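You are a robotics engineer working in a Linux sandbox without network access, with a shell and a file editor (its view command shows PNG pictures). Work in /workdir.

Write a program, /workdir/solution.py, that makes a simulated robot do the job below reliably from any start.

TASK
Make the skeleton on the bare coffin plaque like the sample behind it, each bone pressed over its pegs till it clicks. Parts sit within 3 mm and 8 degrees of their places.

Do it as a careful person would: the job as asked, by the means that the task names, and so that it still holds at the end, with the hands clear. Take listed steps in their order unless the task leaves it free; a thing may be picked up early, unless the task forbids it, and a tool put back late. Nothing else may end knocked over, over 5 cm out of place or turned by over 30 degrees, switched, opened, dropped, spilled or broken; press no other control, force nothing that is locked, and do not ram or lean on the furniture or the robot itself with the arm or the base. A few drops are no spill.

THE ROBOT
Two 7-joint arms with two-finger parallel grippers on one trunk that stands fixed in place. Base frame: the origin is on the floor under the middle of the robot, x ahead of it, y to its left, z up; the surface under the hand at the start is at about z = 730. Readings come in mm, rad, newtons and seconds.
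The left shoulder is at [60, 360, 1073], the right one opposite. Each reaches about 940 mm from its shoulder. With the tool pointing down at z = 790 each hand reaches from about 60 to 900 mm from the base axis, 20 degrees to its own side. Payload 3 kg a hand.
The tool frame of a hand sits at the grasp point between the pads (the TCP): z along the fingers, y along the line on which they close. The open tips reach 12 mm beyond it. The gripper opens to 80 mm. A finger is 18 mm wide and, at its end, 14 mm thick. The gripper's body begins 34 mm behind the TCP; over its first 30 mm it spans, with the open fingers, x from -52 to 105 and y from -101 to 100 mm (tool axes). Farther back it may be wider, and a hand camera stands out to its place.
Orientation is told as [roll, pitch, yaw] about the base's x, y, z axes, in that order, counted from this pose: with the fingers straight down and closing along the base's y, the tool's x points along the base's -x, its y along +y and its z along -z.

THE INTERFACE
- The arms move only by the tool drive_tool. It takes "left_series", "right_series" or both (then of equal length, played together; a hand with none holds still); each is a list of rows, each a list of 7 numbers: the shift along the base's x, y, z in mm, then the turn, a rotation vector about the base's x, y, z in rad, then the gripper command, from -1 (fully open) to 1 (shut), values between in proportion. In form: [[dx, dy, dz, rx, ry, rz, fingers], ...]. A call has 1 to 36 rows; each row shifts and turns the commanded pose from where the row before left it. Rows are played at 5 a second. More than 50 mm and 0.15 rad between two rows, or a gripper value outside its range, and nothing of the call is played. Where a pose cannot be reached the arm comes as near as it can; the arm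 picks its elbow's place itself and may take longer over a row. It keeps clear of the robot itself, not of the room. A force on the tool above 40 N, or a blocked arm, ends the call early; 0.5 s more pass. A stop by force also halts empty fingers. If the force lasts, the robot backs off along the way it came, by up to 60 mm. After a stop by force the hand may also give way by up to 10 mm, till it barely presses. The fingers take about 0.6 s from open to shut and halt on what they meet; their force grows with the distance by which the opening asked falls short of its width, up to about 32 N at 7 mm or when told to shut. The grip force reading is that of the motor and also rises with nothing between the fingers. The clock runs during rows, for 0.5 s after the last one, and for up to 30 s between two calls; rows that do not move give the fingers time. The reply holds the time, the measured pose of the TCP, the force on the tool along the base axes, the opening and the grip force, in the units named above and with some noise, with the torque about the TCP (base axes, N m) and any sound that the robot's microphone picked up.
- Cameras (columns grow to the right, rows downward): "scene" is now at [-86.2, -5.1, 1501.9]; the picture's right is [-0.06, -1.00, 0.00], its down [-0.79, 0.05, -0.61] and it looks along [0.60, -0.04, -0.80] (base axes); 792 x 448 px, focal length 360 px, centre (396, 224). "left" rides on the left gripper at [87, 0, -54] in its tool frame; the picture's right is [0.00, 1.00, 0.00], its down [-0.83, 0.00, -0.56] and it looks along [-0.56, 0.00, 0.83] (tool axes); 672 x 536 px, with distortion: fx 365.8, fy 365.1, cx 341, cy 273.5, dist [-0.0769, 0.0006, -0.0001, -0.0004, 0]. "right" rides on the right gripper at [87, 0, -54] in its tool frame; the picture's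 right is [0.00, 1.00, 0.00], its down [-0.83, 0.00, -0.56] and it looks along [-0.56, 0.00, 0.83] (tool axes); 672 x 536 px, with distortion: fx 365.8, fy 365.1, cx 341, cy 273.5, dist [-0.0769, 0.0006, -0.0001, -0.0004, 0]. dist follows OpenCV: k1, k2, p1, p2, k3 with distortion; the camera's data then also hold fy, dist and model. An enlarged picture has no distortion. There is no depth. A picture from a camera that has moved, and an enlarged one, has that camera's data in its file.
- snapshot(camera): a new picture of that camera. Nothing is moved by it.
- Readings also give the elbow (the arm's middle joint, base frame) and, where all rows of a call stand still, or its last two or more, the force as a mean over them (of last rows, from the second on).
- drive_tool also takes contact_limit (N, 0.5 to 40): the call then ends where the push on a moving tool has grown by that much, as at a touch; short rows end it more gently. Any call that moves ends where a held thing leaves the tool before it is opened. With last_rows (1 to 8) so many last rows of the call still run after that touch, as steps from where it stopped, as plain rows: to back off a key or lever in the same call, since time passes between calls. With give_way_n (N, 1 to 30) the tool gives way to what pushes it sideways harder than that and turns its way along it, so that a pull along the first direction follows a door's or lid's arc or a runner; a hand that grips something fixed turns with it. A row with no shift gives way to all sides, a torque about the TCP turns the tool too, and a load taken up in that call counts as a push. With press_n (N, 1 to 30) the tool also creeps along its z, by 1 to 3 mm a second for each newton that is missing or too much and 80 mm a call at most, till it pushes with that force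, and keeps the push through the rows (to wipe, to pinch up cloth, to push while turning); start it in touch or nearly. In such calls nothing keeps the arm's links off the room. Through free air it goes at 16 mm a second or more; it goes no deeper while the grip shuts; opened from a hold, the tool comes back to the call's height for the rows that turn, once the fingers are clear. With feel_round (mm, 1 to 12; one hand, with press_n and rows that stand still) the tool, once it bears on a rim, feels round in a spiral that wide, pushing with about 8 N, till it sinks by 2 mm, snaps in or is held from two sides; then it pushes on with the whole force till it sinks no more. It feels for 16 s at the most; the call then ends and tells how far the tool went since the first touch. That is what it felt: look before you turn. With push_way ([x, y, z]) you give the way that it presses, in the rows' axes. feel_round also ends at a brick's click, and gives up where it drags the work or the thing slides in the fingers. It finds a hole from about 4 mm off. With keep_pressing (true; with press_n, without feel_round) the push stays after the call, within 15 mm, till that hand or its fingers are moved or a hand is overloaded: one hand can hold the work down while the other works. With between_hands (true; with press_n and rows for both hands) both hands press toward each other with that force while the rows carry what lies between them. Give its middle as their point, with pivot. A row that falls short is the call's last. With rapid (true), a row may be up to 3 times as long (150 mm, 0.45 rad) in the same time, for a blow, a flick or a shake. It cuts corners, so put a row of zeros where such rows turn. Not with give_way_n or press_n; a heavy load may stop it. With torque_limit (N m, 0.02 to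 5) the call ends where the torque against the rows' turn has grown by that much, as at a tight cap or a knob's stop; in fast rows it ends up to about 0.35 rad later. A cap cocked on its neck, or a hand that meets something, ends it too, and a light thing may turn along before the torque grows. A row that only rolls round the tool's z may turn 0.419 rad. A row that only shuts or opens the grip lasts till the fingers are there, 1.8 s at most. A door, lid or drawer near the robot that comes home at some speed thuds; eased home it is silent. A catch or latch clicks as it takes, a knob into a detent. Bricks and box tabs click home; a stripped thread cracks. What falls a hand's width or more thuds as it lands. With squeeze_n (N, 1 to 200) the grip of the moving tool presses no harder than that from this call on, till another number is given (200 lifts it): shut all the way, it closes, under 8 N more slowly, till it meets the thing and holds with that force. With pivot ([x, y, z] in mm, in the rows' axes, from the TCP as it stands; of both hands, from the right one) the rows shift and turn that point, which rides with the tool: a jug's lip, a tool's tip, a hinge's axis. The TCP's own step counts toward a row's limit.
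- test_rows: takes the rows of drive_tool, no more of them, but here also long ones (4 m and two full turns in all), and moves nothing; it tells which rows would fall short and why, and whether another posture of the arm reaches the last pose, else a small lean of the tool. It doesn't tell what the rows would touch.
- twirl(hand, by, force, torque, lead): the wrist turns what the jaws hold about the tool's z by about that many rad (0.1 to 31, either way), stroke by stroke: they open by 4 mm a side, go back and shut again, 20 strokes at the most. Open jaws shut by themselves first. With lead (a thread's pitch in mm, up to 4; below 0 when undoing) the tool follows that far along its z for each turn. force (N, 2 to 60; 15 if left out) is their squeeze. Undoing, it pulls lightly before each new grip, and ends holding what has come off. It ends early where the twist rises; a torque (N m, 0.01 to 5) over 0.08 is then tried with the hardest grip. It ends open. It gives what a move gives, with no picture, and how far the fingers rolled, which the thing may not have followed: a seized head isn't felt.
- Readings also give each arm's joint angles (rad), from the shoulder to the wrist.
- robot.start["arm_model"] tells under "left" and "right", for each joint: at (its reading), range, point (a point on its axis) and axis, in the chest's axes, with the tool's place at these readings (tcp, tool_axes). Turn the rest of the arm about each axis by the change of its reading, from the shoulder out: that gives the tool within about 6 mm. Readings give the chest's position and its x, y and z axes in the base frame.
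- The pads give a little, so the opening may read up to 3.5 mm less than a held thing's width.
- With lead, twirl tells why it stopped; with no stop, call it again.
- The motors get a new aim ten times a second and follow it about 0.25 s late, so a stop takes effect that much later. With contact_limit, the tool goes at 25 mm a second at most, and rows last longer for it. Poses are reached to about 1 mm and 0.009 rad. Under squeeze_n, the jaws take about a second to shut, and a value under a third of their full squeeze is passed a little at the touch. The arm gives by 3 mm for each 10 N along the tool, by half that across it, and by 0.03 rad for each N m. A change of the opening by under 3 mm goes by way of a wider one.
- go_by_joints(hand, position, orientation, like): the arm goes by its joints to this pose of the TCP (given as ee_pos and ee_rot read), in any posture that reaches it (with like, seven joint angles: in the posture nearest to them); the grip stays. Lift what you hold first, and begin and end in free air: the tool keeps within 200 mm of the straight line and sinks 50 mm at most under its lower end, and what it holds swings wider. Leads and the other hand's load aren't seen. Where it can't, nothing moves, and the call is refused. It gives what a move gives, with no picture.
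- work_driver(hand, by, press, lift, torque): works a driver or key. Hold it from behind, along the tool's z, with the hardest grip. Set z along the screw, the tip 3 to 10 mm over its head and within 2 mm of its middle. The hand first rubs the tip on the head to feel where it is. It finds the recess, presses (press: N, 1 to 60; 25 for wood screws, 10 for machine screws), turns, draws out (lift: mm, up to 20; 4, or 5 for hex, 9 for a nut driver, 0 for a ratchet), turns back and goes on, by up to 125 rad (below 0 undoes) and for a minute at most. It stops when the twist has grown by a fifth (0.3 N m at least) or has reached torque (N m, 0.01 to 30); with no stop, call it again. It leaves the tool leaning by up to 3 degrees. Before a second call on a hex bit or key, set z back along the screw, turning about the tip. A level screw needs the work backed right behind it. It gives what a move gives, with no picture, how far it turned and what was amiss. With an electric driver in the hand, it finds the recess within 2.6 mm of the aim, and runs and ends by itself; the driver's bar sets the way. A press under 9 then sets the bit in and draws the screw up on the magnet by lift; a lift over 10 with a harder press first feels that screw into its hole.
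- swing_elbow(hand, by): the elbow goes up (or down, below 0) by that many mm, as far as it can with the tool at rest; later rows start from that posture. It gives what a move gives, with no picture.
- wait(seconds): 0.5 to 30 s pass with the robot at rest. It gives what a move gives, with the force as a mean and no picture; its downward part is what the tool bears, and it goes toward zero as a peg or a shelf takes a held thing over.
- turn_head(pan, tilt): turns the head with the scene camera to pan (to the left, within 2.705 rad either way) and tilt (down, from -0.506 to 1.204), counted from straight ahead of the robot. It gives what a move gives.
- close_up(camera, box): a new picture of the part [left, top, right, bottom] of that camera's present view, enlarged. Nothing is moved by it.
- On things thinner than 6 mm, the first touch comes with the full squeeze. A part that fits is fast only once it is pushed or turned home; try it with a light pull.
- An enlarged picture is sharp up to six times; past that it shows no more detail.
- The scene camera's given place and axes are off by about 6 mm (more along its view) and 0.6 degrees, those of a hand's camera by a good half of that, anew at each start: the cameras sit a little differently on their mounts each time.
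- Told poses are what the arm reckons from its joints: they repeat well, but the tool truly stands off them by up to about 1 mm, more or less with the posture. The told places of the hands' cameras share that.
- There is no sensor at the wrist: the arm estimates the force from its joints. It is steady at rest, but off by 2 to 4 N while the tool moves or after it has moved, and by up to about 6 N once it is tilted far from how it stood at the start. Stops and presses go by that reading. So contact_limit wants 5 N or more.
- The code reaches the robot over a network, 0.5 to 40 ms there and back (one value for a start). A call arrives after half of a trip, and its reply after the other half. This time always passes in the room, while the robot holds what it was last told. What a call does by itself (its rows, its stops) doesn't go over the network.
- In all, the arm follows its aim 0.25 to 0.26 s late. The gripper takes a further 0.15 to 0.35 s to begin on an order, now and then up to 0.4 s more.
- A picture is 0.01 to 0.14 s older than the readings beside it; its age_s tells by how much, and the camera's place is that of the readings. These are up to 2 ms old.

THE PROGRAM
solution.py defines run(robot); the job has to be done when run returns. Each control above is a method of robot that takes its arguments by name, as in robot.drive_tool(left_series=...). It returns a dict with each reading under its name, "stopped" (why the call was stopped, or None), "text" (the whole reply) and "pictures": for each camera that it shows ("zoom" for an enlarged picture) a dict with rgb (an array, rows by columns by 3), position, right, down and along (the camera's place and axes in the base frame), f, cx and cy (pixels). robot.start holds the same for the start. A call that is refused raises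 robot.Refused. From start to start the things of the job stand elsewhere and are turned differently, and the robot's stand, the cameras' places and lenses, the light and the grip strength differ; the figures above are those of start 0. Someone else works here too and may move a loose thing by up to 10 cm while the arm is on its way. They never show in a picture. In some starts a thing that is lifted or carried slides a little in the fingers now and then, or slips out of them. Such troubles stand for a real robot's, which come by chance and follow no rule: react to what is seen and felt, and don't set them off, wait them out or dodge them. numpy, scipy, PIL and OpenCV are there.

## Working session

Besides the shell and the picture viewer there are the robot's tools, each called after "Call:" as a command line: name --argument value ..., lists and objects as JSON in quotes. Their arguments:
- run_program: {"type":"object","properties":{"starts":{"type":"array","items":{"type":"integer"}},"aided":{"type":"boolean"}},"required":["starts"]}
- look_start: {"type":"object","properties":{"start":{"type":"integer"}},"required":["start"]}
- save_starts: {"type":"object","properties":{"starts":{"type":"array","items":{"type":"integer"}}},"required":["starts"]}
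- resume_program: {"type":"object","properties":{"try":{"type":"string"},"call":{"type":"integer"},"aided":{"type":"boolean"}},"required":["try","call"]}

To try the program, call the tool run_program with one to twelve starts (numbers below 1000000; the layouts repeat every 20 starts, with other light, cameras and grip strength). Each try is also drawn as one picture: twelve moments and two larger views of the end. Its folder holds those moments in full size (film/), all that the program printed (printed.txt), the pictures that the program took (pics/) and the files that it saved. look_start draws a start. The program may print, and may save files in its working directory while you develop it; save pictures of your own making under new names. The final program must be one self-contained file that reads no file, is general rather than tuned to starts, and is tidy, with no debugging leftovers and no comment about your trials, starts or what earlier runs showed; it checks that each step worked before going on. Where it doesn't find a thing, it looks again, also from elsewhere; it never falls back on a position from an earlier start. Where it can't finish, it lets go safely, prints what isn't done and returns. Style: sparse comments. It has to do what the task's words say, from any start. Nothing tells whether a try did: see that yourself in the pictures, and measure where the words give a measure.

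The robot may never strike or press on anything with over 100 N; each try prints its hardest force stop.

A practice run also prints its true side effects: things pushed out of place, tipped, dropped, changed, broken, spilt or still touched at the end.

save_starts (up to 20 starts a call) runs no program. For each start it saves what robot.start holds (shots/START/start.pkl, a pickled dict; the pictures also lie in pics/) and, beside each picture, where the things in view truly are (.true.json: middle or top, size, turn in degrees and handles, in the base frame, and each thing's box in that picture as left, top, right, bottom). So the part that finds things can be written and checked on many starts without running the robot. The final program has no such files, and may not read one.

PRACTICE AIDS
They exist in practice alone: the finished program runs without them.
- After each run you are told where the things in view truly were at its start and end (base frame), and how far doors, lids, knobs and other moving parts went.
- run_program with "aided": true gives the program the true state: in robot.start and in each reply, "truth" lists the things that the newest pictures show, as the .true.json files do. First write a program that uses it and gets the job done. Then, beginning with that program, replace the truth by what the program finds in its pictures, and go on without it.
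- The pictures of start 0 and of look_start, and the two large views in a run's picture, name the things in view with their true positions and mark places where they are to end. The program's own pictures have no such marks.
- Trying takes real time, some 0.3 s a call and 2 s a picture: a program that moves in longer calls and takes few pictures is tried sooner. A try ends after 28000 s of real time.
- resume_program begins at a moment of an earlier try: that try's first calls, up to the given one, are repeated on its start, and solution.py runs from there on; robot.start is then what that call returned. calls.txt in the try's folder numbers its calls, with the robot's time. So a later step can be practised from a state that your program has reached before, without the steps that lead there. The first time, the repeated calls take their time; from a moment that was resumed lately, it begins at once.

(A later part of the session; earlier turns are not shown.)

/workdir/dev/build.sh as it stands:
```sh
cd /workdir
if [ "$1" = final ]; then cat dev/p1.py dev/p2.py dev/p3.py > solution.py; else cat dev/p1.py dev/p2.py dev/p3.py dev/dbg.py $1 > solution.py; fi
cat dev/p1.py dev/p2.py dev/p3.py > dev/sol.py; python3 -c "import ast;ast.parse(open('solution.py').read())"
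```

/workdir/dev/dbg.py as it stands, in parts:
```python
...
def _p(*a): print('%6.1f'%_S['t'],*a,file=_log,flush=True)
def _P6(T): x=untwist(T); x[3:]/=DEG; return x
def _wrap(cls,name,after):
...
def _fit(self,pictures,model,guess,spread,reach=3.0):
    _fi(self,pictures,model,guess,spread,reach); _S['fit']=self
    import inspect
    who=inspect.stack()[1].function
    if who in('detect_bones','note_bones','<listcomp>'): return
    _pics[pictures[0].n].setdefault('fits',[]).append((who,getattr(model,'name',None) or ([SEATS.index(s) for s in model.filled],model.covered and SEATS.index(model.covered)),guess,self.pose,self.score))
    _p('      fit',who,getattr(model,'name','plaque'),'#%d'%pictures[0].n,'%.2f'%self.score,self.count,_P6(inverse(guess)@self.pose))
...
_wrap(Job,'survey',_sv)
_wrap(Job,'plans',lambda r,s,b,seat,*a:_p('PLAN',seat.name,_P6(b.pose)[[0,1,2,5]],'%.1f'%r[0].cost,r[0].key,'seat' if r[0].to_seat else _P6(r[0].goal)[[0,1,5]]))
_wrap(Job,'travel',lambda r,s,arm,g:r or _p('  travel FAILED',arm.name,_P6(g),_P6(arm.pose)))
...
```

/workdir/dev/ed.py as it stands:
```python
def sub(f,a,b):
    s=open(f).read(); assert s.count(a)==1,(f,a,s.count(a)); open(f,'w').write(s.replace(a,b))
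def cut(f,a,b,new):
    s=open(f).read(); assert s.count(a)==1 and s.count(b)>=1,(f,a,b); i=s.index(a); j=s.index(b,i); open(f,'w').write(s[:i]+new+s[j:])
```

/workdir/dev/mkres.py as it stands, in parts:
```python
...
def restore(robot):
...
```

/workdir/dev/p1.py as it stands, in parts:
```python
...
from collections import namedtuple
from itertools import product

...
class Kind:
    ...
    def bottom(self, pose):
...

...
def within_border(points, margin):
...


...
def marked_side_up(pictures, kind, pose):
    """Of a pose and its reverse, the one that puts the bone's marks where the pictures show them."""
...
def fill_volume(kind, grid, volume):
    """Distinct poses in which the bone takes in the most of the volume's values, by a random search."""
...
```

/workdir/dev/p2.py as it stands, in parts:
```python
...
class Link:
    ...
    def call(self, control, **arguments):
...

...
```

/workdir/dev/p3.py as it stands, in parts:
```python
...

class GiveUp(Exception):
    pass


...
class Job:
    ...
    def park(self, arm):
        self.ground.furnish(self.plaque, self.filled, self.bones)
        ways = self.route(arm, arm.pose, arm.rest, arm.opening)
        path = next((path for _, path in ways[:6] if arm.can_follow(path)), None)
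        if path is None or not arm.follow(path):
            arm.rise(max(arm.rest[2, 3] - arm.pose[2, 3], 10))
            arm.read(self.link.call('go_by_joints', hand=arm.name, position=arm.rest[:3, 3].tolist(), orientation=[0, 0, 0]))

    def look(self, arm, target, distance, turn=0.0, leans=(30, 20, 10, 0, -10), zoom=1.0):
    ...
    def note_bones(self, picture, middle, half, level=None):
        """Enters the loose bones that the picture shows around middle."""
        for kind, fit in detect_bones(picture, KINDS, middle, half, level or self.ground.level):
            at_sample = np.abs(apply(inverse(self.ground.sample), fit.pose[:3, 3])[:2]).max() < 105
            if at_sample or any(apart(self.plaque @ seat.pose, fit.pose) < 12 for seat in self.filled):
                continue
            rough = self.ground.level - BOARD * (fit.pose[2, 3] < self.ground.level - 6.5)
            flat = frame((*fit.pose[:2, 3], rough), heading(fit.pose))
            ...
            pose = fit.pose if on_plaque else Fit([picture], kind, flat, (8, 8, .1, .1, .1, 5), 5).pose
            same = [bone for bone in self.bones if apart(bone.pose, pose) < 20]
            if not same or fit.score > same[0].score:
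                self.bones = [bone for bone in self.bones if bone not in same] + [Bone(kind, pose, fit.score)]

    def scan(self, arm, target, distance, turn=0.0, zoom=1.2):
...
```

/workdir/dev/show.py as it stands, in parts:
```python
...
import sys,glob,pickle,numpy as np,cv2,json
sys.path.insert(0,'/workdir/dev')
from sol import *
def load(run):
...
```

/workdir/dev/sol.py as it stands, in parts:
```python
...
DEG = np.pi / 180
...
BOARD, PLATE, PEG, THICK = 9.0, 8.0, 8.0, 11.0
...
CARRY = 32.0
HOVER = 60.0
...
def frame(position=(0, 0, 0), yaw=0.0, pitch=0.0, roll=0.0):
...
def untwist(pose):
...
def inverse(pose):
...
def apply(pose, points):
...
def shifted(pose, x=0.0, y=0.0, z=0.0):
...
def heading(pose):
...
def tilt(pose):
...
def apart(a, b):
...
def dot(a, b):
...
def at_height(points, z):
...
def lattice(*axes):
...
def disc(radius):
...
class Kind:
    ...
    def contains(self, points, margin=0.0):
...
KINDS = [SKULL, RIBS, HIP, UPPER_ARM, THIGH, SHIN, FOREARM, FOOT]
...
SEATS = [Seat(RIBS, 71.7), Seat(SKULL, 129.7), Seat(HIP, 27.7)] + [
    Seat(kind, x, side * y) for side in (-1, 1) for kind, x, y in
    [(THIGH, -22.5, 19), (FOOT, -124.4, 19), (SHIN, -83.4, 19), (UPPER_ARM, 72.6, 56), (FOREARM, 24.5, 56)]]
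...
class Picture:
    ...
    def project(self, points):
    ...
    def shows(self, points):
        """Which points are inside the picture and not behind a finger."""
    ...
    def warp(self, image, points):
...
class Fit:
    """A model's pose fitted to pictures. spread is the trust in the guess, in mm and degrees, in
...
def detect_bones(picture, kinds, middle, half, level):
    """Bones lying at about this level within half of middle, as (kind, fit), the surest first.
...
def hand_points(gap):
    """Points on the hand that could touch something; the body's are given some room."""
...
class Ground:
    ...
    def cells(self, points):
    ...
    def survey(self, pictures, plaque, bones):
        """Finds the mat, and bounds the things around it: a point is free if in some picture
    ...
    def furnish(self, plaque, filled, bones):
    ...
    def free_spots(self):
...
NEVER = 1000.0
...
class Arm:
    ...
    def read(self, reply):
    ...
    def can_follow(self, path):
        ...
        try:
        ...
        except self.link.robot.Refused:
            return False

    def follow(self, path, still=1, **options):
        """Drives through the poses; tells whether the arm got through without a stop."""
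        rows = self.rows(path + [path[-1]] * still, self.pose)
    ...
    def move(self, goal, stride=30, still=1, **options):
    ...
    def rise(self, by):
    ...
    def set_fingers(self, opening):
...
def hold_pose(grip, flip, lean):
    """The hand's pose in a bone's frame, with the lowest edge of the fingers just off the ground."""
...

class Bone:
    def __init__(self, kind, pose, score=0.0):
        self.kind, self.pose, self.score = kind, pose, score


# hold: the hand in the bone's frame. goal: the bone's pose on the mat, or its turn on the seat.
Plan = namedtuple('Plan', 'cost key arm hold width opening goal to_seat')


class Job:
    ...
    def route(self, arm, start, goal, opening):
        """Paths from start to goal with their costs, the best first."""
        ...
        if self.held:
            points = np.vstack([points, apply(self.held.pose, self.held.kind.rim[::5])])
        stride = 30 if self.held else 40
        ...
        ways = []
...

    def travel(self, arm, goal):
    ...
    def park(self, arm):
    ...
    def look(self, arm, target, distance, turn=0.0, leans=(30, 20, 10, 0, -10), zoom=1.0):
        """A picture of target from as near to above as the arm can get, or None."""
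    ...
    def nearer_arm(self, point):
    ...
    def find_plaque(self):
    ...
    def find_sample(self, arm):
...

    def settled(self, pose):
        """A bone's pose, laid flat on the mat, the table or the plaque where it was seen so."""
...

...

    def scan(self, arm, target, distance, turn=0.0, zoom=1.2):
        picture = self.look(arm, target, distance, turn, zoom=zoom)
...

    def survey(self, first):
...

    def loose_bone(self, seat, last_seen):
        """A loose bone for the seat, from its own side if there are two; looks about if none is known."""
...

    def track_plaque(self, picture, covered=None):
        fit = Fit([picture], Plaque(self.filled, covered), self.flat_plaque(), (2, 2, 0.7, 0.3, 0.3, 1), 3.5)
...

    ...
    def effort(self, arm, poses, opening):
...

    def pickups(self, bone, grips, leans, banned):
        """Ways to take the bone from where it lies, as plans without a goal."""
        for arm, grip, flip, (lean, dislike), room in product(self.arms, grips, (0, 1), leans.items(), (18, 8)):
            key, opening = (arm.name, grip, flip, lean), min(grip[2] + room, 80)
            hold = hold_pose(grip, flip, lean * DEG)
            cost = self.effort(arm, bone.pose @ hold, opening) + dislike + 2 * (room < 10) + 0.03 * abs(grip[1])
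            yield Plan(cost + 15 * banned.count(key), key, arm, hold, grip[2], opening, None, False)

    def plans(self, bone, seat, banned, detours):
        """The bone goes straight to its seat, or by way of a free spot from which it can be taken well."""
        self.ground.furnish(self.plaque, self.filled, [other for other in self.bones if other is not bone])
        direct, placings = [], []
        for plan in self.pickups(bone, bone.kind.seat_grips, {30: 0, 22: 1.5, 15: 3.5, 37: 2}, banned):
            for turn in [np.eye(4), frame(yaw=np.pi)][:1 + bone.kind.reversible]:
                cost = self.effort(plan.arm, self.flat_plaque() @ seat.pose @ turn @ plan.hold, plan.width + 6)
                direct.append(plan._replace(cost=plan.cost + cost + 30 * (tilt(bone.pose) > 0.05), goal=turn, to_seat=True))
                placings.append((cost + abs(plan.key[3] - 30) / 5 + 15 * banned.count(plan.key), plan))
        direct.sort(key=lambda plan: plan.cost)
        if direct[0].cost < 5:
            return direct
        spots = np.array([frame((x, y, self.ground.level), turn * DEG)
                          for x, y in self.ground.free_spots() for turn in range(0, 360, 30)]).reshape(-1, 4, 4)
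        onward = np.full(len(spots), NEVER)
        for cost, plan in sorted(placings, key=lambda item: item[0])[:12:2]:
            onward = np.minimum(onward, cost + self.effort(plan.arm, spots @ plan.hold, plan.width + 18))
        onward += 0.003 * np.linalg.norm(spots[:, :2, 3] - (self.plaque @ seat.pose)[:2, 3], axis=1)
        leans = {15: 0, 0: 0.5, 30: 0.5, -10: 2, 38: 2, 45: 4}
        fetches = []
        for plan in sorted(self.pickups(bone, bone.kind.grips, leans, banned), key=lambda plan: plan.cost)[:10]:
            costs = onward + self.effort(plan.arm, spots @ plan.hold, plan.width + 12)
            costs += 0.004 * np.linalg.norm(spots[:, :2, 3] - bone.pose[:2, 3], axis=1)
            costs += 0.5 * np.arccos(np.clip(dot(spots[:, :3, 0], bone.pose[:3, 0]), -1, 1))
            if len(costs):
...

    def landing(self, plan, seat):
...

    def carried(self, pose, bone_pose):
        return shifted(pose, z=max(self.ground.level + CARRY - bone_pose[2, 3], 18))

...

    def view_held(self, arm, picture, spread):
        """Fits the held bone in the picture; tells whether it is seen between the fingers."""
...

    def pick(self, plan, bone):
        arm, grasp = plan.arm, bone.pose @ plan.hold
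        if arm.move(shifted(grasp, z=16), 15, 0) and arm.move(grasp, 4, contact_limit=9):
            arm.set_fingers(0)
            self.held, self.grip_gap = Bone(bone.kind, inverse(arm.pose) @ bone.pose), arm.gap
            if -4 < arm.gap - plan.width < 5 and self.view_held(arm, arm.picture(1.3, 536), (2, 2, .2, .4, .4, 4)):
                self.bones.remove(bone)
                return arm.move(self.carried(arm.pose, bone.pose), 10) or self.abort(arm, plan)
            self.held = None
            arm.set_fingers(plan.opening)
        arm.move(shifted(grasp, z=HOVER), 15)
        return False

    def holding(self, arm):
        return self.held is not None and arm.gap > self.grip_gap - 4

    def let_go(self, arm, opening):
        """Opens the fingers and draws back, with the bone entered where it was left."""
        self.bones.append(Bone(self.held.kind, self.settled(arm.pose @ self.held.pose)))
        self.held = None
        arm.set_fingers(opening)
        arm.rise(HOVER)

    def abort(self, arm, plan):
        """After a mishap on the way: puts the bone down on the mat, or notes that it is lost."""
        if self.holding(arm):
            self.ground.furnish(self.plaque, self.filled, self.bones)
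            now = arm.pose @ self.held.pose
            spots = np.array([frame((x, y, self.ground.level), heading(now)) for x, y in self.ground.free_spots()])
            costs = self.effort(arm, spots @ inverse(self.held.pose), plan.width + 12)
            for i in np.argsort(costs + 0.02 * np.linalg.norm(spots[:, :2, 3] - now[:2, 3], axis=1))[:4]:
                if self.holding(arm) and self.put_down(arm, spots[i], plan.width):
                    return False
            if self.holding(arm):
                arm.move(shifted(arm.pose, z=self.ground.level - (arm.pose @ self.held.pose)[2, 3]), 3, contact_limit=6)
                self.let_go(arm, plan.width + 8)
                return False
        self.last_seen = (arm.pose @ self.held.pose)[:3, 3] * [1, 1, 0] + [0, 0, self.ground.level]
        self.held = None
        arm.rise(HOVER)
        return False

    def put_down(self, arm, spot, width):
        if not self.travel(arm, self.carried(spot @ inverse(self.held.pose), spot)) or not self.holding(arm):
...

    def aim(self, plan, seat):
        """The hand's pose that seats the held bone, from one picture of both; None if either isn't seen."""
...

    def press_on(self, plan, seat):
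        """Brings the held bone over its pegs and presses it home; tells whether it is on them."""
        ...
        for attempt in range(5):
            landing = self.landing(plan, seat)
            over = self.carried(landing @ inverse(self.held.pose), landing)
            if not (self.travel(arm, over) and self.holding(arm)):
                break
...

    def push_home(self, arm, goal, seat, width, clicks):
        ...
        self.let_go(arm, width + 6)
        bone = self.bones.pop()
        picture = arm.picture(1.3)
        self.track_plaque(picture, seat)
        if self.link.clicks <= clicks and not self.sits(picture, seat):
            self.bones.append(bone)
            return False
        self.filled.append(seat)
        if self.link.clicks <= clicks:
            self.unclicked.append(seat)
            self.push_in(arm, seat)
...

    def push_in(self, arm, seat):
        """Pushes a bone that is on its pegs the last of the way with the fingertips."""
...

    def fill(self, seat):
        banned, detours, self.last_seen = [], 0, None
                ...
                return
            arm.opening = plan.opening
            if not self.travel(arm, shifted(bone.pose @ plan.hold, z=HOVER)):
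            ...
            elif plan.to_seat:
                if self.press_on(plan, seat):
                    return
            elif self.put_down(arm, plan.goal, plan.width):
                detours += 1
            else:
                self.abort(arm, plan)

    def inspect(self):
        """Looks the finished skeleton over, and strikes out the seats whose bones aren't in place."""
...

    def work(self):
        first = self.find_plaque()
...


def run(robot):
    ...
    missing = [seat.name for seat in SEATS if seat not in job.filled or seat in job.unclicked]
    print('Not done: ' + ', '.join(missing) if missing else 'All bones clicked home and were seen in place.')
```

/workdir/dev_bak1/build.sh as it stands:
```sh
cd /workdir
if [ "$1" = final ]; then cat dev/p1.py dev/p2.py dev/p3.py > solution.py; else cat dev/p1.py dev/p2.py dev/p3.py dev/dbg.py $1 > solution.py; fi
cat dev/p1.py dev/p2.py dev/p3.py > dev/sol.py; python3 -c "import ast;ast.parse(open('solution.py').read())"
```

```bash
cd /workdir; cat > /tmp/e.py <<'E'
import sys; sys.path.insert(0,'/workdir/dev')
from ed import *
f='/workdir/dev/p3.py'
cut(f,'class Bone:','# hold:','''class Bone:
    """A loose bone. flat: it lies face up on the mat or the table, clear of other things."""

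    def __init__(self, kind, pose, score=1.0, flat=True):
        self.kind, self.pose, self.score, self.flat = kind, pose, score, flat


''')
sub(f,"self.held.kind.rim[::5])])","self.held.kind.corners[::7])])")
cut(f,'    def settled(self','    def scan(','''    def laid(self, pose):
        """The pose laid flat on the mat, or on the table if it is beside the mat."""
        on_mat = self.ground.mat[self.ground.cells(pose[:3, 3])] or pose[2, 3] > self.ground.level - BOARD / 2
        return frame((*pose[:2, 3], self.ground.level - BOARD * (not on_mat)), heading(pose))

    def lies_clear(self, bone):
        points = apply(bone.pose, bone.kind.body)
        return not (within_border(apply(inverse(self.plaque), points), 1).any() or any(
            other.kind.contains(apply(inverse(other.pose), points), 10).mean() > 0.05
            for other in self.bones if other is not bone))

    def enter(self, bone):
        self.bones = [other for other in self.bones if apart(other.pose, bone.pose) > 20
                      or (other.score > 0.7 and not bone.flat)] + [bone]

    def lose(self, bone):
        self.bones = [other for other in self.bones if other is not bone]
        self.last_seen = at_height(apply(bone.pose, bone.kind.middle), self.ground.level)

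    def note_bones(self, picture, middle, half):
        """Enters the bones that the picture shows lying flat around middle, off the plaque."""
        for kind, fit in detect_bones(picture, KINDS, middle, half, self.ground.level):
            at_sample = np.abs(apply(inverse(self.ground.sample), fit.pose[:3, 3])[:2]).max() < 105
            if at_sample or within_border(apply(inverse(self.plaque), fit.pose[None, :3, 3]), 5).any():
                continue
            pose = Fit([picture], kind, self.laid(fit.pose), (8, 8, .1, .1, .1, 5), 5).pose
            if all(apart(bone.pose, pose) > 20 or (bone.flat and fit.score > bone.score) for bone in self.bones):
                self.enter(Bone(kind, pose, fit.score))

''')
cut(f,'    def loose_bone(','    def track_plaque','''    def stray_map(self, picture):
        """For each pixel: 1 where it shows bone that isn't accounted for, 0 on known bones, -1 off any."""
        self.ground.furnish(self.plaque, self.filled, self.bones)
        spots = self.ground.free_spots(10, 12)
        spots = spots[picture.shows(spots)][None]
        if not spots.size:
            return np.zeros(picture.rgb.shape[:2], np.float32)
        tone, orange = (image - np.median(picture.warp(image, spots)) for image in picture.channels.values())
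        signs = np.where(orange < 0.6, np.clip(tone / 0.2 - 1.3, -1, 1), -1).astype(np.float32)
        signs = cv2.morphologyEx(cv2.morphologyEx(signs, cv2.MORPH_OPEN, disc(2)), cv2.MORPH_CLOSE, disc(3))
        known = [(seat.kind, self.plaque @ seat.pose) for seat in self.filled]
        known += [(bone.kind, bone.pose) for bone in self.bones if bone.score > 0.7]
        covered = np.zeros(signs.shape, np.uint8)
        for (kind, pose), z in product(known, np.linspace(0, THICK, 5)):
            outline = picture.project(apply(pose, at_height(kind.rim + kind.rim_normals, z)))
            cv2.fillPoly(covered, [np.clip(outline, -9999, 9999).astype(np.int32)], 1)
        return np.where(covered, np.minimum(signs, 0), signs)

    def strays(self, picture, near):
        """Places on the mat or the plaque where the picture shows bone that isn't accounted for."""
        points = at_height(lattice(*[np.arange(-180, 181)] * 2) + near[:2], self.ground.level + 14)
        open_mat = cv2.erode(self.ground.mat & (self.ground.fixed < self.ground.level + 1), disc(8))
        stray = (picture.warp(self.stray_map(picture), points) > 0.5) & picture.shows(points)
        stray = cv2.morphologyEx(stray & open_mat[self.ground.cells(points)], cv2.MORPH_OPEN, disc(1))
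        count, labels = cv2.connectedComponents(cv2.dilate(stray, disc(6)))
        patches = sorted((points[(labels == i) & (stray > 0)] for i in range(1, count)), key=len, reverse=True)
        return [patch.mean(0) for patch in patches[:3] if len(patch) > 40]

    def examine(self, kind, place):
        """Finds how a bone lies at this place, whichever way up, from several sides."""
        arm = self.nearer_arm(place)
        pictures = [self.look(arm, place, 190, turn, leans, 1.5) for turn, leans in (
            (0, (30, 20, 10)), (55, (0, 10, -10)), (-55, (0, 10, -10)), (-160, (5, 15, 25)))]
        pictures = [picture for picture in pictures if picture]
        if len(pictures) < 2:
            return False
        grid = lattice(np.arange(-66, 67, 1.5), np.arange(-66, 67, 1.5), np.arange(-19.5, 60, 1.5)) + place
        rows = grid.reshape(len(grid), -1, 3)
        volume = np.mean([p.warp(self.stray_map(p), rows) * p.shows(rows) for p in pictures], 0).reshape(grid.shape[:3])
        self.ground.furnish(self.plaque, self.filled, [])
        volume[grid[..., 2] < np.minimum(self.ground.heights[self.ground.cells(grid)], self.plaque[2, 3]) - 3] = -1
        fits = [Fit(pictures, kind, marked_side_up(pictures, kind, pose), (3, 3, 3, 8, 8, 8), 3)
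                for pose in fill_volume(kind, grid, volume)]
        fit = max(fits, key=lambda fit: fit.score, default=None)
        if fit is None or fit.score < 0.4:
            return False
        bone = Bone(kind, marked_side_up(pictures, kind, fit.pose))
        bone.flat = tilt(bone.pose) < 5 * DEG and bone.pose[2, 3] < self.ground.level + 3 and self.lies_clear(bone)
        if bone.flat:
            bone.pose = self.laid(bone.pose)
        self.enter(bone)
        return True

    def loose_bone(self, seat):
        """A loose bone for the seat, from its own side if there are two; looks about if one is missing."""
        needed = sum(other.kind is seat.kind and other not in self.filled for other in SEATS)
        spots = [] if self.last_seen is None else [(self.last_seen, 240, 0), (self.last_seen, 300, -60)]
        spots += [(apply(self.plaque, [x, y, 0]), 260, turn) for turn in (0, -50)
                  for y in (0, 220, -220, 400, -400) for x in (-110, 90)]
        picture, examined = None, []
        while True:
            known = [bone for bone in self.bones if bone.kind is seat.kind]
            if len(known) >= needed or (known and len(spots) < 18):
                side = self.plaque @ seat.pose @ frame((0, 5 * seat.pose[1, 3], 0))
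                return min(known, key=lambda bone: apart(bone.pose, side) + NEVER * bone.flat)
            places = self.strays(picture, target) if picture else []
            places = [place for place in places if sum(np.linalg.norm(place - old) < 15 for old in examined) < 2]
            examined += places
            if not any(self.examine(seat.kind, place) for place in places):
                if not spots:
                    return None
                target, distance, turn = spots.pop(0)
                picture = self.scan(self.nearer_arm(target), target, distance, turn)

''')
cut(f,'    def pickups(','    def plans(','''    def pickups(self, bone, grips, leans, banned):
        """Ways to take the bone from where it lies, as plans without a goal."""
        for arm, grip, flip, (lean, dislike), room in product(self.arms, grips, (0, 1), leans.items(), (18, 8)):
            key, opening = (arm.name, grip, flip, lean), min(grip.width + room, 80)
            hold = hold_pose(bone.pose, grip, flip, lean * DEG)
            askew = 1 - abs(frame(yaw=grip.turn * DEG, roll=grip.roll * DEG)[:3, 1] @ hold[:3, 1])
            cost = self.effort(arm, bone.pose @ hold, opening) + dislike + 2 * (room < 10) + 0.03 * abs(grip.turn)
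            yield Plan(cost + 150 * askew + 15 * banned.count(key), key, arm, hold, grip.width, opening, None, False)

    def rightings(self, bone, banned):
        """Ways to move a tumbled bone to a free spot, turned as far toward face up as one grip allows."""
        leans = {-25: 1, -15: 0.5, 0: 0, 15: 0, 30: 0, 42: 1, 50: 2}
        options = []
        for plan, lean in product(self.pickups(bone, bone.kind.grips, leans, banned), [*leans, 56]):
            hand = frame(pitch=lean * DEG)
            pose = hand @ inverse(plan.hold)
            drop = max(bone.kind.bottom(pose) - apply(hand, hand_points(plan.width))[:, 2].min() + 1, 0)
            pose = shifted(pose, *-at_height(apply(pose, bone.kind.middle), bone.kind.bottom(pose) - drop))
            slant = tilt(pose) / DEG
            options.append((plan.cost + drop + 0.1 * slant + 0.3 * max(slant - 25, 0), plan, pose))
        spots = self.ground.free_spots(60)
        spots = spots[np.argsort(np.linalg.norm(spots - bone.pose[:3, 3], axis=1))[:60:3]]
        spots = np.array([frame(spot, turn * DEG) for spot in spots for turn in range(0, 360, 30)]).reshape(-1, 4, 4)
        plans = []
        for cost, plan, pose in sorted(options, key=lambda option: option[0])[:40 * bool(len(spots))]:
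            hands, grasp = spots @ pose @ plan.hold, bone.pose @ plan.hold
            costs = self.effort(plan.arm, hands, plan.width + 12) - dot(hands[:, :3, 1], grasp[:3, 1])
            costs += 0.005 * np.linalg.norm(hands[:, :3, 3] - grasp[:3, 3], axis=1)
            plans.append(plan._replace(cost=cost + costs.min(), goal=spots[costs.argmin()] @ pose))
        return sorted(plans, key=lambda plan: plan.cost)

''')
sub(f,'''        direct, placings = [], []
''','''        if not bone.flat:
            return self.rightings(bone, banned)
        direct, placings = [], []
''')
sub(f," + 30 * (tilt(bone.pose) > 0.05), goal",", goal")
sub(f,'''np.array([frame((x, y, self.ground.level), turn * DEG)
                          for x, y in self.ground.free_spots() for turn''','''np.array([frame(spot, turn * DEG) for spot in self.ground.free_spots()
                          for turn''')
cut(f,'    def carried(','    def view_held','''    def carried(self, kind, pose, hold):
        """The hand's pose that holds a bone at carrying height over this pose."""
        return shifted(pose @ hold, z=max(self.ground.level + CARRY - kind.bottom(pose), 18))

    def rehearse(self, plan, bone, seat):
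        """Whether the arm, now over the bone, can follow the rest of the plan."""
        ends = [bone.pose, self.landing(plan, seat)]
        ways = self.route(plan.arm, *[self.carried(bone.kind, end, plan.hold) for end in ends], plan.width)
        return any(cost < NEVER and plan.arm.can_follow([ends[0] @ plan.hold] + path + [ends[1] @ plan.hold])
                   for cost, path in ways[:3])

    # ---- handling

    def sight(self, arm, bone):
        """Measures the bone from close by; tells whether it still lies where and how it was known to."""
        picture, kind, before = arm.picture(1.5), bone.kind, bone.pose
        if not bone.flat:
            if Fit([picture], kind, before, (1, 1, 1, 2, 2, 2), 2).score > 0.3:
                return True
            self.lose(bone)
            return False
        found = [fit for _, fit in detect_bones(picture, [kind], before[:2, 3], 110, before[2, 3])
                 if all(apart(other.pose, fit.pose) > 15 for other in self.bones if other is not bone)
                 and all(apart(self.plaque @ seat.pose, fit.pose) > 12 for seat in self.filled)]
        if not found:
            self.lose(bone)
            return False
        pose = min(found, key=lambda fit: apart(fit.pose, before)).pose
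        if kind.reversible and pose[:2, 0] @ before[:2, 0] < 0:
            pose = pose @ frame(yaw=np.pi)
        fit = Fit([picture], kind, self.laid(pose), (3, 3, .05, .05, .05, 3), 2.5)
        bone.pose = marked_side_up([picture], kind, fit.pose)
        if tilt(bone.pose) > 5 * DEG or not self.lies_clear(bone):
            bone.flat, bone.score = False, 0.0
            self.examine(kind, apply(bone.pose, kind.middle))
            return False
        change = untwist(inverse(before) @ bone.pose)
        return np.linalg.norm(change[:3]) < 7 and np.linalg.norm(change[3:]) < 7 * DEG

''')
cut(f,'    def pick(','    def aim(','''    def pick(self, plan, bone):
        arm, grasp = plan.arm, bone.pose @ plan.hold
        if arm.move(shifted(grasp, z=16), 15, 0) and arm.move(grasp, 4, contact_limit=9):
            arm.grasp(plan.width)
            self.held, self.grip_gap = Bone(bone.kind, inverse(arm.pose) @ bone.pose, flat=bone.flat), arm.gap
            if -4 < arm.gap - plan.width < 5 and (
                    not bone.flat or self.view_held(arm, arm.picture(1.3, 536), (2, 2, .2, .4, .4, 4))):
                self.bones.remove(bone)
                return arm.move(self.carried(bone.kind, bone.pose, inverse(self.held.pose)), 10) or self.abort(arm, plan)
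            self.held = None
            arm.set_fingers(plan.opening)
        arm.move(shifted(grasp, z=HOVER), 15)
        return False

    def holding(self, arm):
        return self.held is not None and arm.gap > self.grip_gap - 4

    def let_go(self, arm, opening):
        """Opens the fingers and draws back. A bone that wasn't left lying flat has to be found anew."""
        bone = Bone(self.held.kind, arm.pose @ self.held.pose)
        if self.held.flat and tilt(bone.pose) < 8 * DEG and bone.pose[2, 3] < self.ground.level + 4:
            self.bones.append(Bone(bone.kind, self.laid(bone.pose)))
        else:
            self.lose(bone)
        self.held = None
        arm.set_fingers(opening)
        arm.rise(HOVER)

    def abort(self, arm, plan):
        """After a mishap on the way: puts the bone down on the mat, or notes that it is lost."""
        if self.holding(arm):
            self.ground.furnish(self.plaque, self.filled, self.bones)
            now = arm.pose @ self.held.pose
            below = at_height(now[:3, 3], self.held.kind.bottom(now))
            spots = np.array([shifted(now, *(spot - below)) for spot in self.ground.free_spots()]).reshape(-1, 4, 4)
            costs = self.effort(arm, spots @ inverse(self.held.pose), plan.width + 12)
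            for i in np.argsort(costs + 0.02 * np.linalg.norm(spots[:, :2, 3] - now[:2, 3], axis=1))[:4]:
                if self.holding(arm) and self.put_down(arm, spots[i], plan.width):
                    return False
        if self.holding(arm):
            height = self.held.kind.bottom(arm.pose @ self.held.pose) - self.ground.level
            arm.move(shifted(arm.pose, z=-height), 3, contact_limit=6)
        self.let_go(arm, plan.width + 8)
        return False

    def put_down(self, arm, spot, width):
        if not self.travel(arm, self.carried(self.held.kind, spot, inverse(self.held.pose))) or not self.holding(arm):
            return False
        if self.held.flat:
            self.view_held(arm, arm.picture(1.3, 536), (1, 1, 1, 1, 3, 2))
        release = spot @ inverse(self.held.pose)
        arm.move(shifted(release, z=12), 10, 0)
        arm.move(shifted(release, z=-0.5), 3, contact_limit=7)
        self.let_go(arm, width + 12)
        return True

''')
sub(f,'''            landing = self.landing(plan, seat)
            over = self.carried(landing @ inverse(self.held.pose), landing)
''','''            over = self.carried(seat.kind, self.landing(plan, seat), inverse(self.held.pose))
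''')
sub(f,'''        bone = self.bones.pop()
''','')
sub(f,'''            self.bones.append(bone)
            return False
        self.filled.append(seat)
        if self.link.clicks <= clicks:
''','''            return False
        self.filled.append(seat)
        if self.link.clicks <= clicks:
''')
cut(f,'    def fill(','            arm.opening = plan.opening','''    def fell_into_place(self, bone):
        """Takes a tumbled bone that lies on its pegs as set, and pushes it home."""
        for seat in SEATS:
            miss = inverse(self.plaque @ seat.pose) @ bone.pose
            square = (abs(miss[0, 0]) if seat.kind.reversible else miss[0, 0]) > np.cos(5 * DEG) < miss[2, 2]
            if seat.kind is bone.kind and square and np.hypot(*miss[:2, 3]) < 2 and miss[2, 3] < 5:
                self.bones.remove(bone)
                self.filled.append(seat)
                self.unclicked += [seat] * (self.link.clicks < len(self.filled))
                self.push_in(self.nearer_arm(bone.pose[:3, 3]), seat)
                return True
        return False

    def fill(self, seat):
        banned, detours, self.last_seen = [], 0, None
        for _ in range(20):
            bone = None if seat in self.filled else self.loose_bone(seat)
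            if bone is None:
                return
            if self.fell_into_place(bone):
                continue
            plans = self.plans(bone, seat, banned, detours)
            if not plans or plans[0].cost >= NEVER:
                return
            plan, arm = plans[0], plans[0].arm
''')
sub(f,'''                if self.press_on(plan, seat):
                    return
''','''                self.press_on(plan, seat)
''')
sub(f,"                detours += 1\n","                detours += bone.flat\n")
cut(f,'    def work(','@@' if False else "    print('Not done","""    def prepare(self):
        first = self.find_plaque()
        self.find_sample(first)
        self.survey(first)

    def assemble(self):
        for _ in range(2):
            for seat in SEATS:
                self.fill(seat)
            self.inspect()
            for seat in sorted(self.filled, key=lambda seat: seat not in self.unclicked):
                if self.link.clicks < len(self.filled):
                    self.push_in(self.nearer_arm(apply(self.plaque, seat.pose[:3, 3])), seat)
            if len(self.filled) == len(SEATS):
                return

    def finish(self):
        for arm in self.arms:
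            if self.held and arm.opening == 0 and self.holding(arm):
                self.abort(arm, self.grip_gap)
            if self.plaque is not None and apart(arm.pose, arm.rest) > 30:
                self.park(arm)
        missing = [seat.name for seat in SEATS if seat not in self.filled]
        if missing:
            print('Not done, missing from the plaque: ' + ', '.join(missing))
        if self.link.clicks < len(self.filled):
            print('Not done, not heard to click: ' + (', '.join(seat.name for seat in self.unclicked) or 'a bone'))
        elif not missing:
            print('All bones clicked home and were seen in place.')


def run(robot):
    job = Job(robot)
    try:
        job.prepare()
        job.assemble()
    except (GiveUp, robot.Refused) as reason:
        print('Stopped:', reason)
    job.finish()
@@""")
s=open(f).read(); s=s[:s.index('@@')]
s=s.replace("self.abort(arm, plan)","self.abort(arm, plan.width)").replace("def abort(self, arm, plan):","def abort(self, arm, width):")
i=s.index('def abort'); j=s.index('def put_down'); s=s[:i]+s[i:j].replace('plan.width','width')+s[j:]
open(f,'w').write(s)

f='/workdir/dev/dbg.py'
sub(f,"_p('PLAN',seat.name,_P6(b.pose)[[0,1,2,5]],'%.1f'%r[0].cost,r[0].key,'seat' if r[0].to_seat else _P6(r[0].goal)[[0,1,5]]))",
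 "r and _p('PLAN',seat.name,np.r_[b.pose[:3,3],heading(b.pose)/DEG],'%.1f'%r[0].cost,(r[0].key[0],tuple(r[0].key[1][:4]))+r[0].key[2:],'' if b.flat else 'tilt %.0f->%.0f'%(tilt(b.pose)/DEG,tilt(r[0].goal)/DEG),'seat' if r[0].to_seat else np.r_[r[0].goal[:2,3],heading(r[0].goal)/DEG]))\n"
 "_wrap(Job,'examine',lambda r,s,k,p:_p('  EXAMINE',k.name,p,'#%d'%_S['n'],r and (apply(s.bones[-1].pose,k.middle),'tilt %.0f'%(tilt(s.bones[-1].pose)/DEG),s.bones[-1].flat),[(np.round(t.get('middle',t.get('top'))).tolist(),t.get('size')) for t in _S['truth'] if t['name']==k.name and np.linalg.norm(np.array(t.get('middle',t.get('top')))-p)<45]))\n"
 "_wrap(Job,'strays',lambda r,s,pic,near:_p('  strays #%d'%pic.n,r))")
sub(f,"if who in('detect_bones','note_bones','<listcomp>'): return","if who=='<listcomp>': who=inspect.stack()[2].function+'_'\n    if who in('detect_bones','note_bones','view_held_'): return")
sub(f,"    _pics[pictures[0].n].setdefault(","    for _q in pictures: _pics[_q.n].setdefault(")
E
python3 /tmp/e.py; sh dev/build.sh; python3 - <<'E'
import json,glob
f=sorted(glob.glob('/workdir/shots/*/pics/*scene*.true.json'))[0]; d=json.load(open(f)); print(str(d)[:900])
E
python3 -c "
import sys; sys.path.insert(0,'/workdir/dev')
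from sol import *
for k in KINDS: print(k.name,len(k.body),len(k.ink),len(k.blank),k.middle, np.linalg.norm(np.diff(k.rim,axis=0),axis=1).max())
print(within_border(np.array([[0,0,0],[0,80,0],[160,0,0],[0,60,0.]]),1))"
```

```text
{'time_s': 0.0, 'things': [{'name': 'coffin plaque', 'centre': [525.0, -65.0, 747.0], 'size': [164.0, 324.0, 16.0], 'yaw': -90.0, 'tilt': 0, 'foot_top_z': [739.0, 755.0], 'box': [369, 172, 428, 271]}, {'name': 'skull', 'centre': [347.0, -212.0, 744.0], 'size': [42.0, 47.0, 11.0], 'yaw': -159.0, 'tilt': 0, 'foot_top_z': [739.0, 750.0], 'box': [456, 262, 477, 280]}, {'name': 'rib cage', 'centre': [625.0, 246.0, 744.0], 'size': [56.0, 54.0, 11.0], 'yaw': -131.0, 'tilt': 0, 'foot_top_z': [739.0, 750.0], 'box': [277, 184, 299, 201]}, {'name': 'hip bone', 'centre': [555.0, -400.0, 744.0], 'size': [52.0, 28.0, 11.0], 'yaw': -80.0, 'tilt': 0, 'foot_top_z': [739.0, 750.0], 'box': [511, 197, 530, 208]}, {'name': 'upper arm bone', 'centre': [466.0, 83.0, 744.0], 'size': [19.0, 43.0, 11.0], 'yaw': 122.0, 'tilt': 0, 'foot_top_z': [739.0, 750.0], 'box': [338, 229, 351, 244]}, {'name': 'upper arm bone'
skull 211 814 717 [-2.9  0.   5.5] 1.4142135623730951
rib cage 313 1452 1103 [ 0.05 -0.05  5.5 ] 1.4142135623730951
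hip bone 154 430 616 [-0.3  0.   5.5] 1.4142135623730951
upper arm bone 103 0 349 [0.  0.  5.5] 1.2806248474865702
thigh bone 149 0 621 [0.  0.  5.5] 1.4142135623730951
shin bone 117 167 394 [0.  0.  5.5] 1.3453624047073718
forearm bone 156 211 468 [-9.45  0.    5.5 ] 1.4142135623730951
foot bone 91 52 242 [-3.35  0.    5.5 ] 1.1180339887498953
[ True False False  True]
```

```bash
cd /workdir; grep -h 'left the tool' runs/*/log.txt | cut -c1-220; cat > /tmp/e.py <<'E'
import sys; sys.path.insert(0,'/workdir/dev')
from ed import *
f='/workdir/dev/p3.py'
sub(f,"self.ground.level - BOARD / 2\n","self.ground.level - 0.7 * BOARD\n")
cut(f,'    def enter(','    def lose(','')
sub(f,'''            if all(apart(bone.pose, pose) > 20 or (bone.flat and fit.score > bone.score) for bone in self.bones):
                self.enter(Bone(kind, pose, fit.score))
''','''            same = [bone for bone in self.bones if apart(bone.pose, pose) < 20]
            if all(fit.score > bone.score for bone in same):
                self.bones = [bone for bone in self.bones if bone not in same] + [Bone(kind, pose, fit.score)]
''')
sub(f,'''        bone.flat = tilt(bone.pose) < 5''','''        self.bones = [other for other in self.bones if other.score > SURE or apart(other.pose, bone.pose) > 25]
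        bone.flat = tilt(bone.pose) < 5''')
sub(f,"        self.enter(bone)\n","        self.bones.append(bone)\n")
sub(f,"if bone.score > 0.7]","if bone.score > SURE]")
cut(f,'        picture, examined = None, []','    def track_plaque','''        tried = []
        while True:
            known = [bone for bone in self.bones if bone.kind is seat.kind]
            if len(known) >= needed or (known and len(spots) < 18):
                side = self.plaque @ seat.pose @ frame((0, 5 * seat.pose[1, 3], 0))
                return min(known, key=lambda bone: apart(bone.pose, side) + NEVER * bone.flat)
            if not spots:
                return None
            target, distance, turn = spots.pop(0)
            picture = self.scan(self.nearer_arm(target), target, distance, turn)
            for place in self.strays(picture, target) if picture else []:
                missing = sum(bone.kind is seat.kind and bone.score > SURE for bone in self.bones) < needed
                if missing and sum(np.linalg.norm(place - old) < 15 for old in tried) < 2:
                    tried.append(place)
                    self.examine(seat.kind, place)

''')
sub(f,'''            square = (abs(miss[0, 0]) if seat.kind.reversible else miss[0, 0]) > np.cos(5 * DEG) < miss[2, 2]
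            if seat.kind is bone.kind and square and np.hypot(*miss[:2, 3]) < 2 and miss[2, 3] < 5:
''','''            square = min(abs(miss[0, 0]) if seat.kind.reversible else miss[0, 0], miss[2, 2]) > np.cos(7 * DEG)
            on_pegs = square and np.hypot(*miss[:2, 3]) < 2 and miss[2, 3] < 5
            if on_pegs and seat.kind is bone.kind and seat not in self.filled:
''')
sub(f,"arm.gap > self.grip_gap - 4","arm.gap > 0.6 * self.grip_gap")
sub(f,'''            arm.read(self.link.call('go_by_joints', hand=arm.name, position=arm.rest[:3, 3].tolist(), orientation=[0, 0, 0]))
''','''            with suppress(self.link.robot.Refused):
                arm.read(self.link.call('go_by_joints', hand=arm.name, position=arm.rest[:3, 3].tolist(),
                                        orientation=[0, 0, 0]))
''')
sub(f,'''class GiveUp''','''SURE = 0.7


class GiveUp''')
f='/workdir/dev/p1.py'
sub(f,"from itertools","from contextlib import suppress\nfrom itertools")
f='/workdir/dev/dbg.py'
sub(f,"[(np.round(t.get('middle',t.get('top'))).tolist(),t.get('size')) for t in _S['truth'] if t['name']==k.name and np.linalg.norm(np.array(t.get('middle',t.get('top')))-p)<45]","[(t['centre'],t.get('tilt')) for t in _S['truth'] if t['name']==k.name and np.linalg.norm(np.array(t['centre'])-p)<45]")
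E
python3 /tmp/e.py; grep -n 'call 3[01]' runs/011_start23/log.txt; cat > dev/x3.py <<'E'

def _run(robot):
    j=restore(robot); j.last_seen=None
    seat=[s for s in SEATS if s not in j.filled][0]
    lb=Job.loose_bone
    def first(s,seat):
        if not _S.get('once'): _S['once']=1; s.last_seen=np.array([573,35,739.8])
        return lb(s,seat)
    Job.loose_bone=first
    j.assemble(); j.finish()
E
python3 dev/mkres.py 011_start23 311 dev/x3.py
```

```text
 395.2    !! right stopped in row 18 (right hand): the held thing left the tool; the commanded pose is now the measured one [573.3  36.9 791. ] [-0.3 -2.5 -0.7] 0.0
 113.3    !! left stopped in row 12 (left hand): the held thing left the tool; the commanded pose is now the measured one [810.9 296.4 788.8] [-2.2 -0.1  1.7] 0.0
210: 396.9 -- call 311
```

Call:
resume_program --try "011_start23" --call 311 --aided true

```text
start 23: the program ran to its end; ended at 601 s after 150 calls; force stops 0; side effects: none; picture: runs/013_start23/film.png
truly, at the start (base frame, mm): coffin plaque middle [625.0, -15.0, 747.0], turned -90.0 degrees; skull middle [822.0, -285.0, 744.0], turned -106.0 degrees; rib cage middle [741.0, 262.0, 744.0], turned -159.0 degrees; hip bone middle [655.0, -350.0, 744.0], turned -80.0 degrees; upper arm bone middle [550.0, 145.0, 744.0], turned -75.0 degrees; upper arm bone middle [735.0, -180.0, 744.0], turned -120.0 degrees; forearm bone middle [661.0, 152.0, 744.0], turned -100.0 degrees; forearm bone middle [616.0, -268.0, 744.0], turned -70.0 degrees; thigh bone middle [605.0, 307.0, 744.0], turned 25.0 degrees; thigh bone middle [535.0, -157.0, 744.0], turned 135.0 degrees; shin bone middle [621.0, 220.0, 744.0], turned 69.0 degrees; shin bone middle [645.0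, -180.0, 744.0], turned -84.0 degrees; foot bone middle [537.0, 229.0, 744.0], turned -60.0 degrees; foot bone middle [532.0, -264.0, 744.0], turned -105.0 degrees; skeleton kit board middle [720.0, -15.0, 734.0], turned -90.0 degrees; ball of twine middle [623.0, 448.0, 766.0], turned -64.0 degrees
truly, at the end (base frame, mm): coffin plaque middle [626.0, -15.0, 747.0], turned -90.0 degrees; skull middle [753.0, -16.0, 753.0], turned -91.0 degrees; rib cage middle [698.0, -16.0, 753.0], turned -90.0 degrees; hip bone middle [654.0, -15.0, 753.0], turned -90.0 degrees; upper arm bone middle [699.0, 41.0, 753.0], turned 91.0 degrees; upper arm bone middle [699.0, -71.0, 753.0], turned 89.0 degrees; forearm bone middle [641.0, 41.0, 753.0], turned -90.0 degrees; forearm bone middle [641.0, -71.0, 753.0], turned -90.0 degrees; thigh bone middle [604.0, 4.0, 753.0], turned 90.0 degrees; thigh bone middle [604.0, -34.0, 753.0], turned 89.0 degrees; shin bone middle [543.0, 4.0, 753.0], turned 89.0 degrees; shin bone middle [543.0, -34.0, 753.0], turned 90.0 degrees; foot bone middle [498.0, 4.0, 753.0], turned -90.0 degrees; foot bone middle [498.0, -34.0, 753.0], turned -90.0 degrees; ball of twine middle [623.0, 448.0, 766.0], turned -64.0 degrees; winding peg middle [715.0, 478.0, 761.0], turned -90.0 degrees
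All bones clicked home and were seen in place.
```

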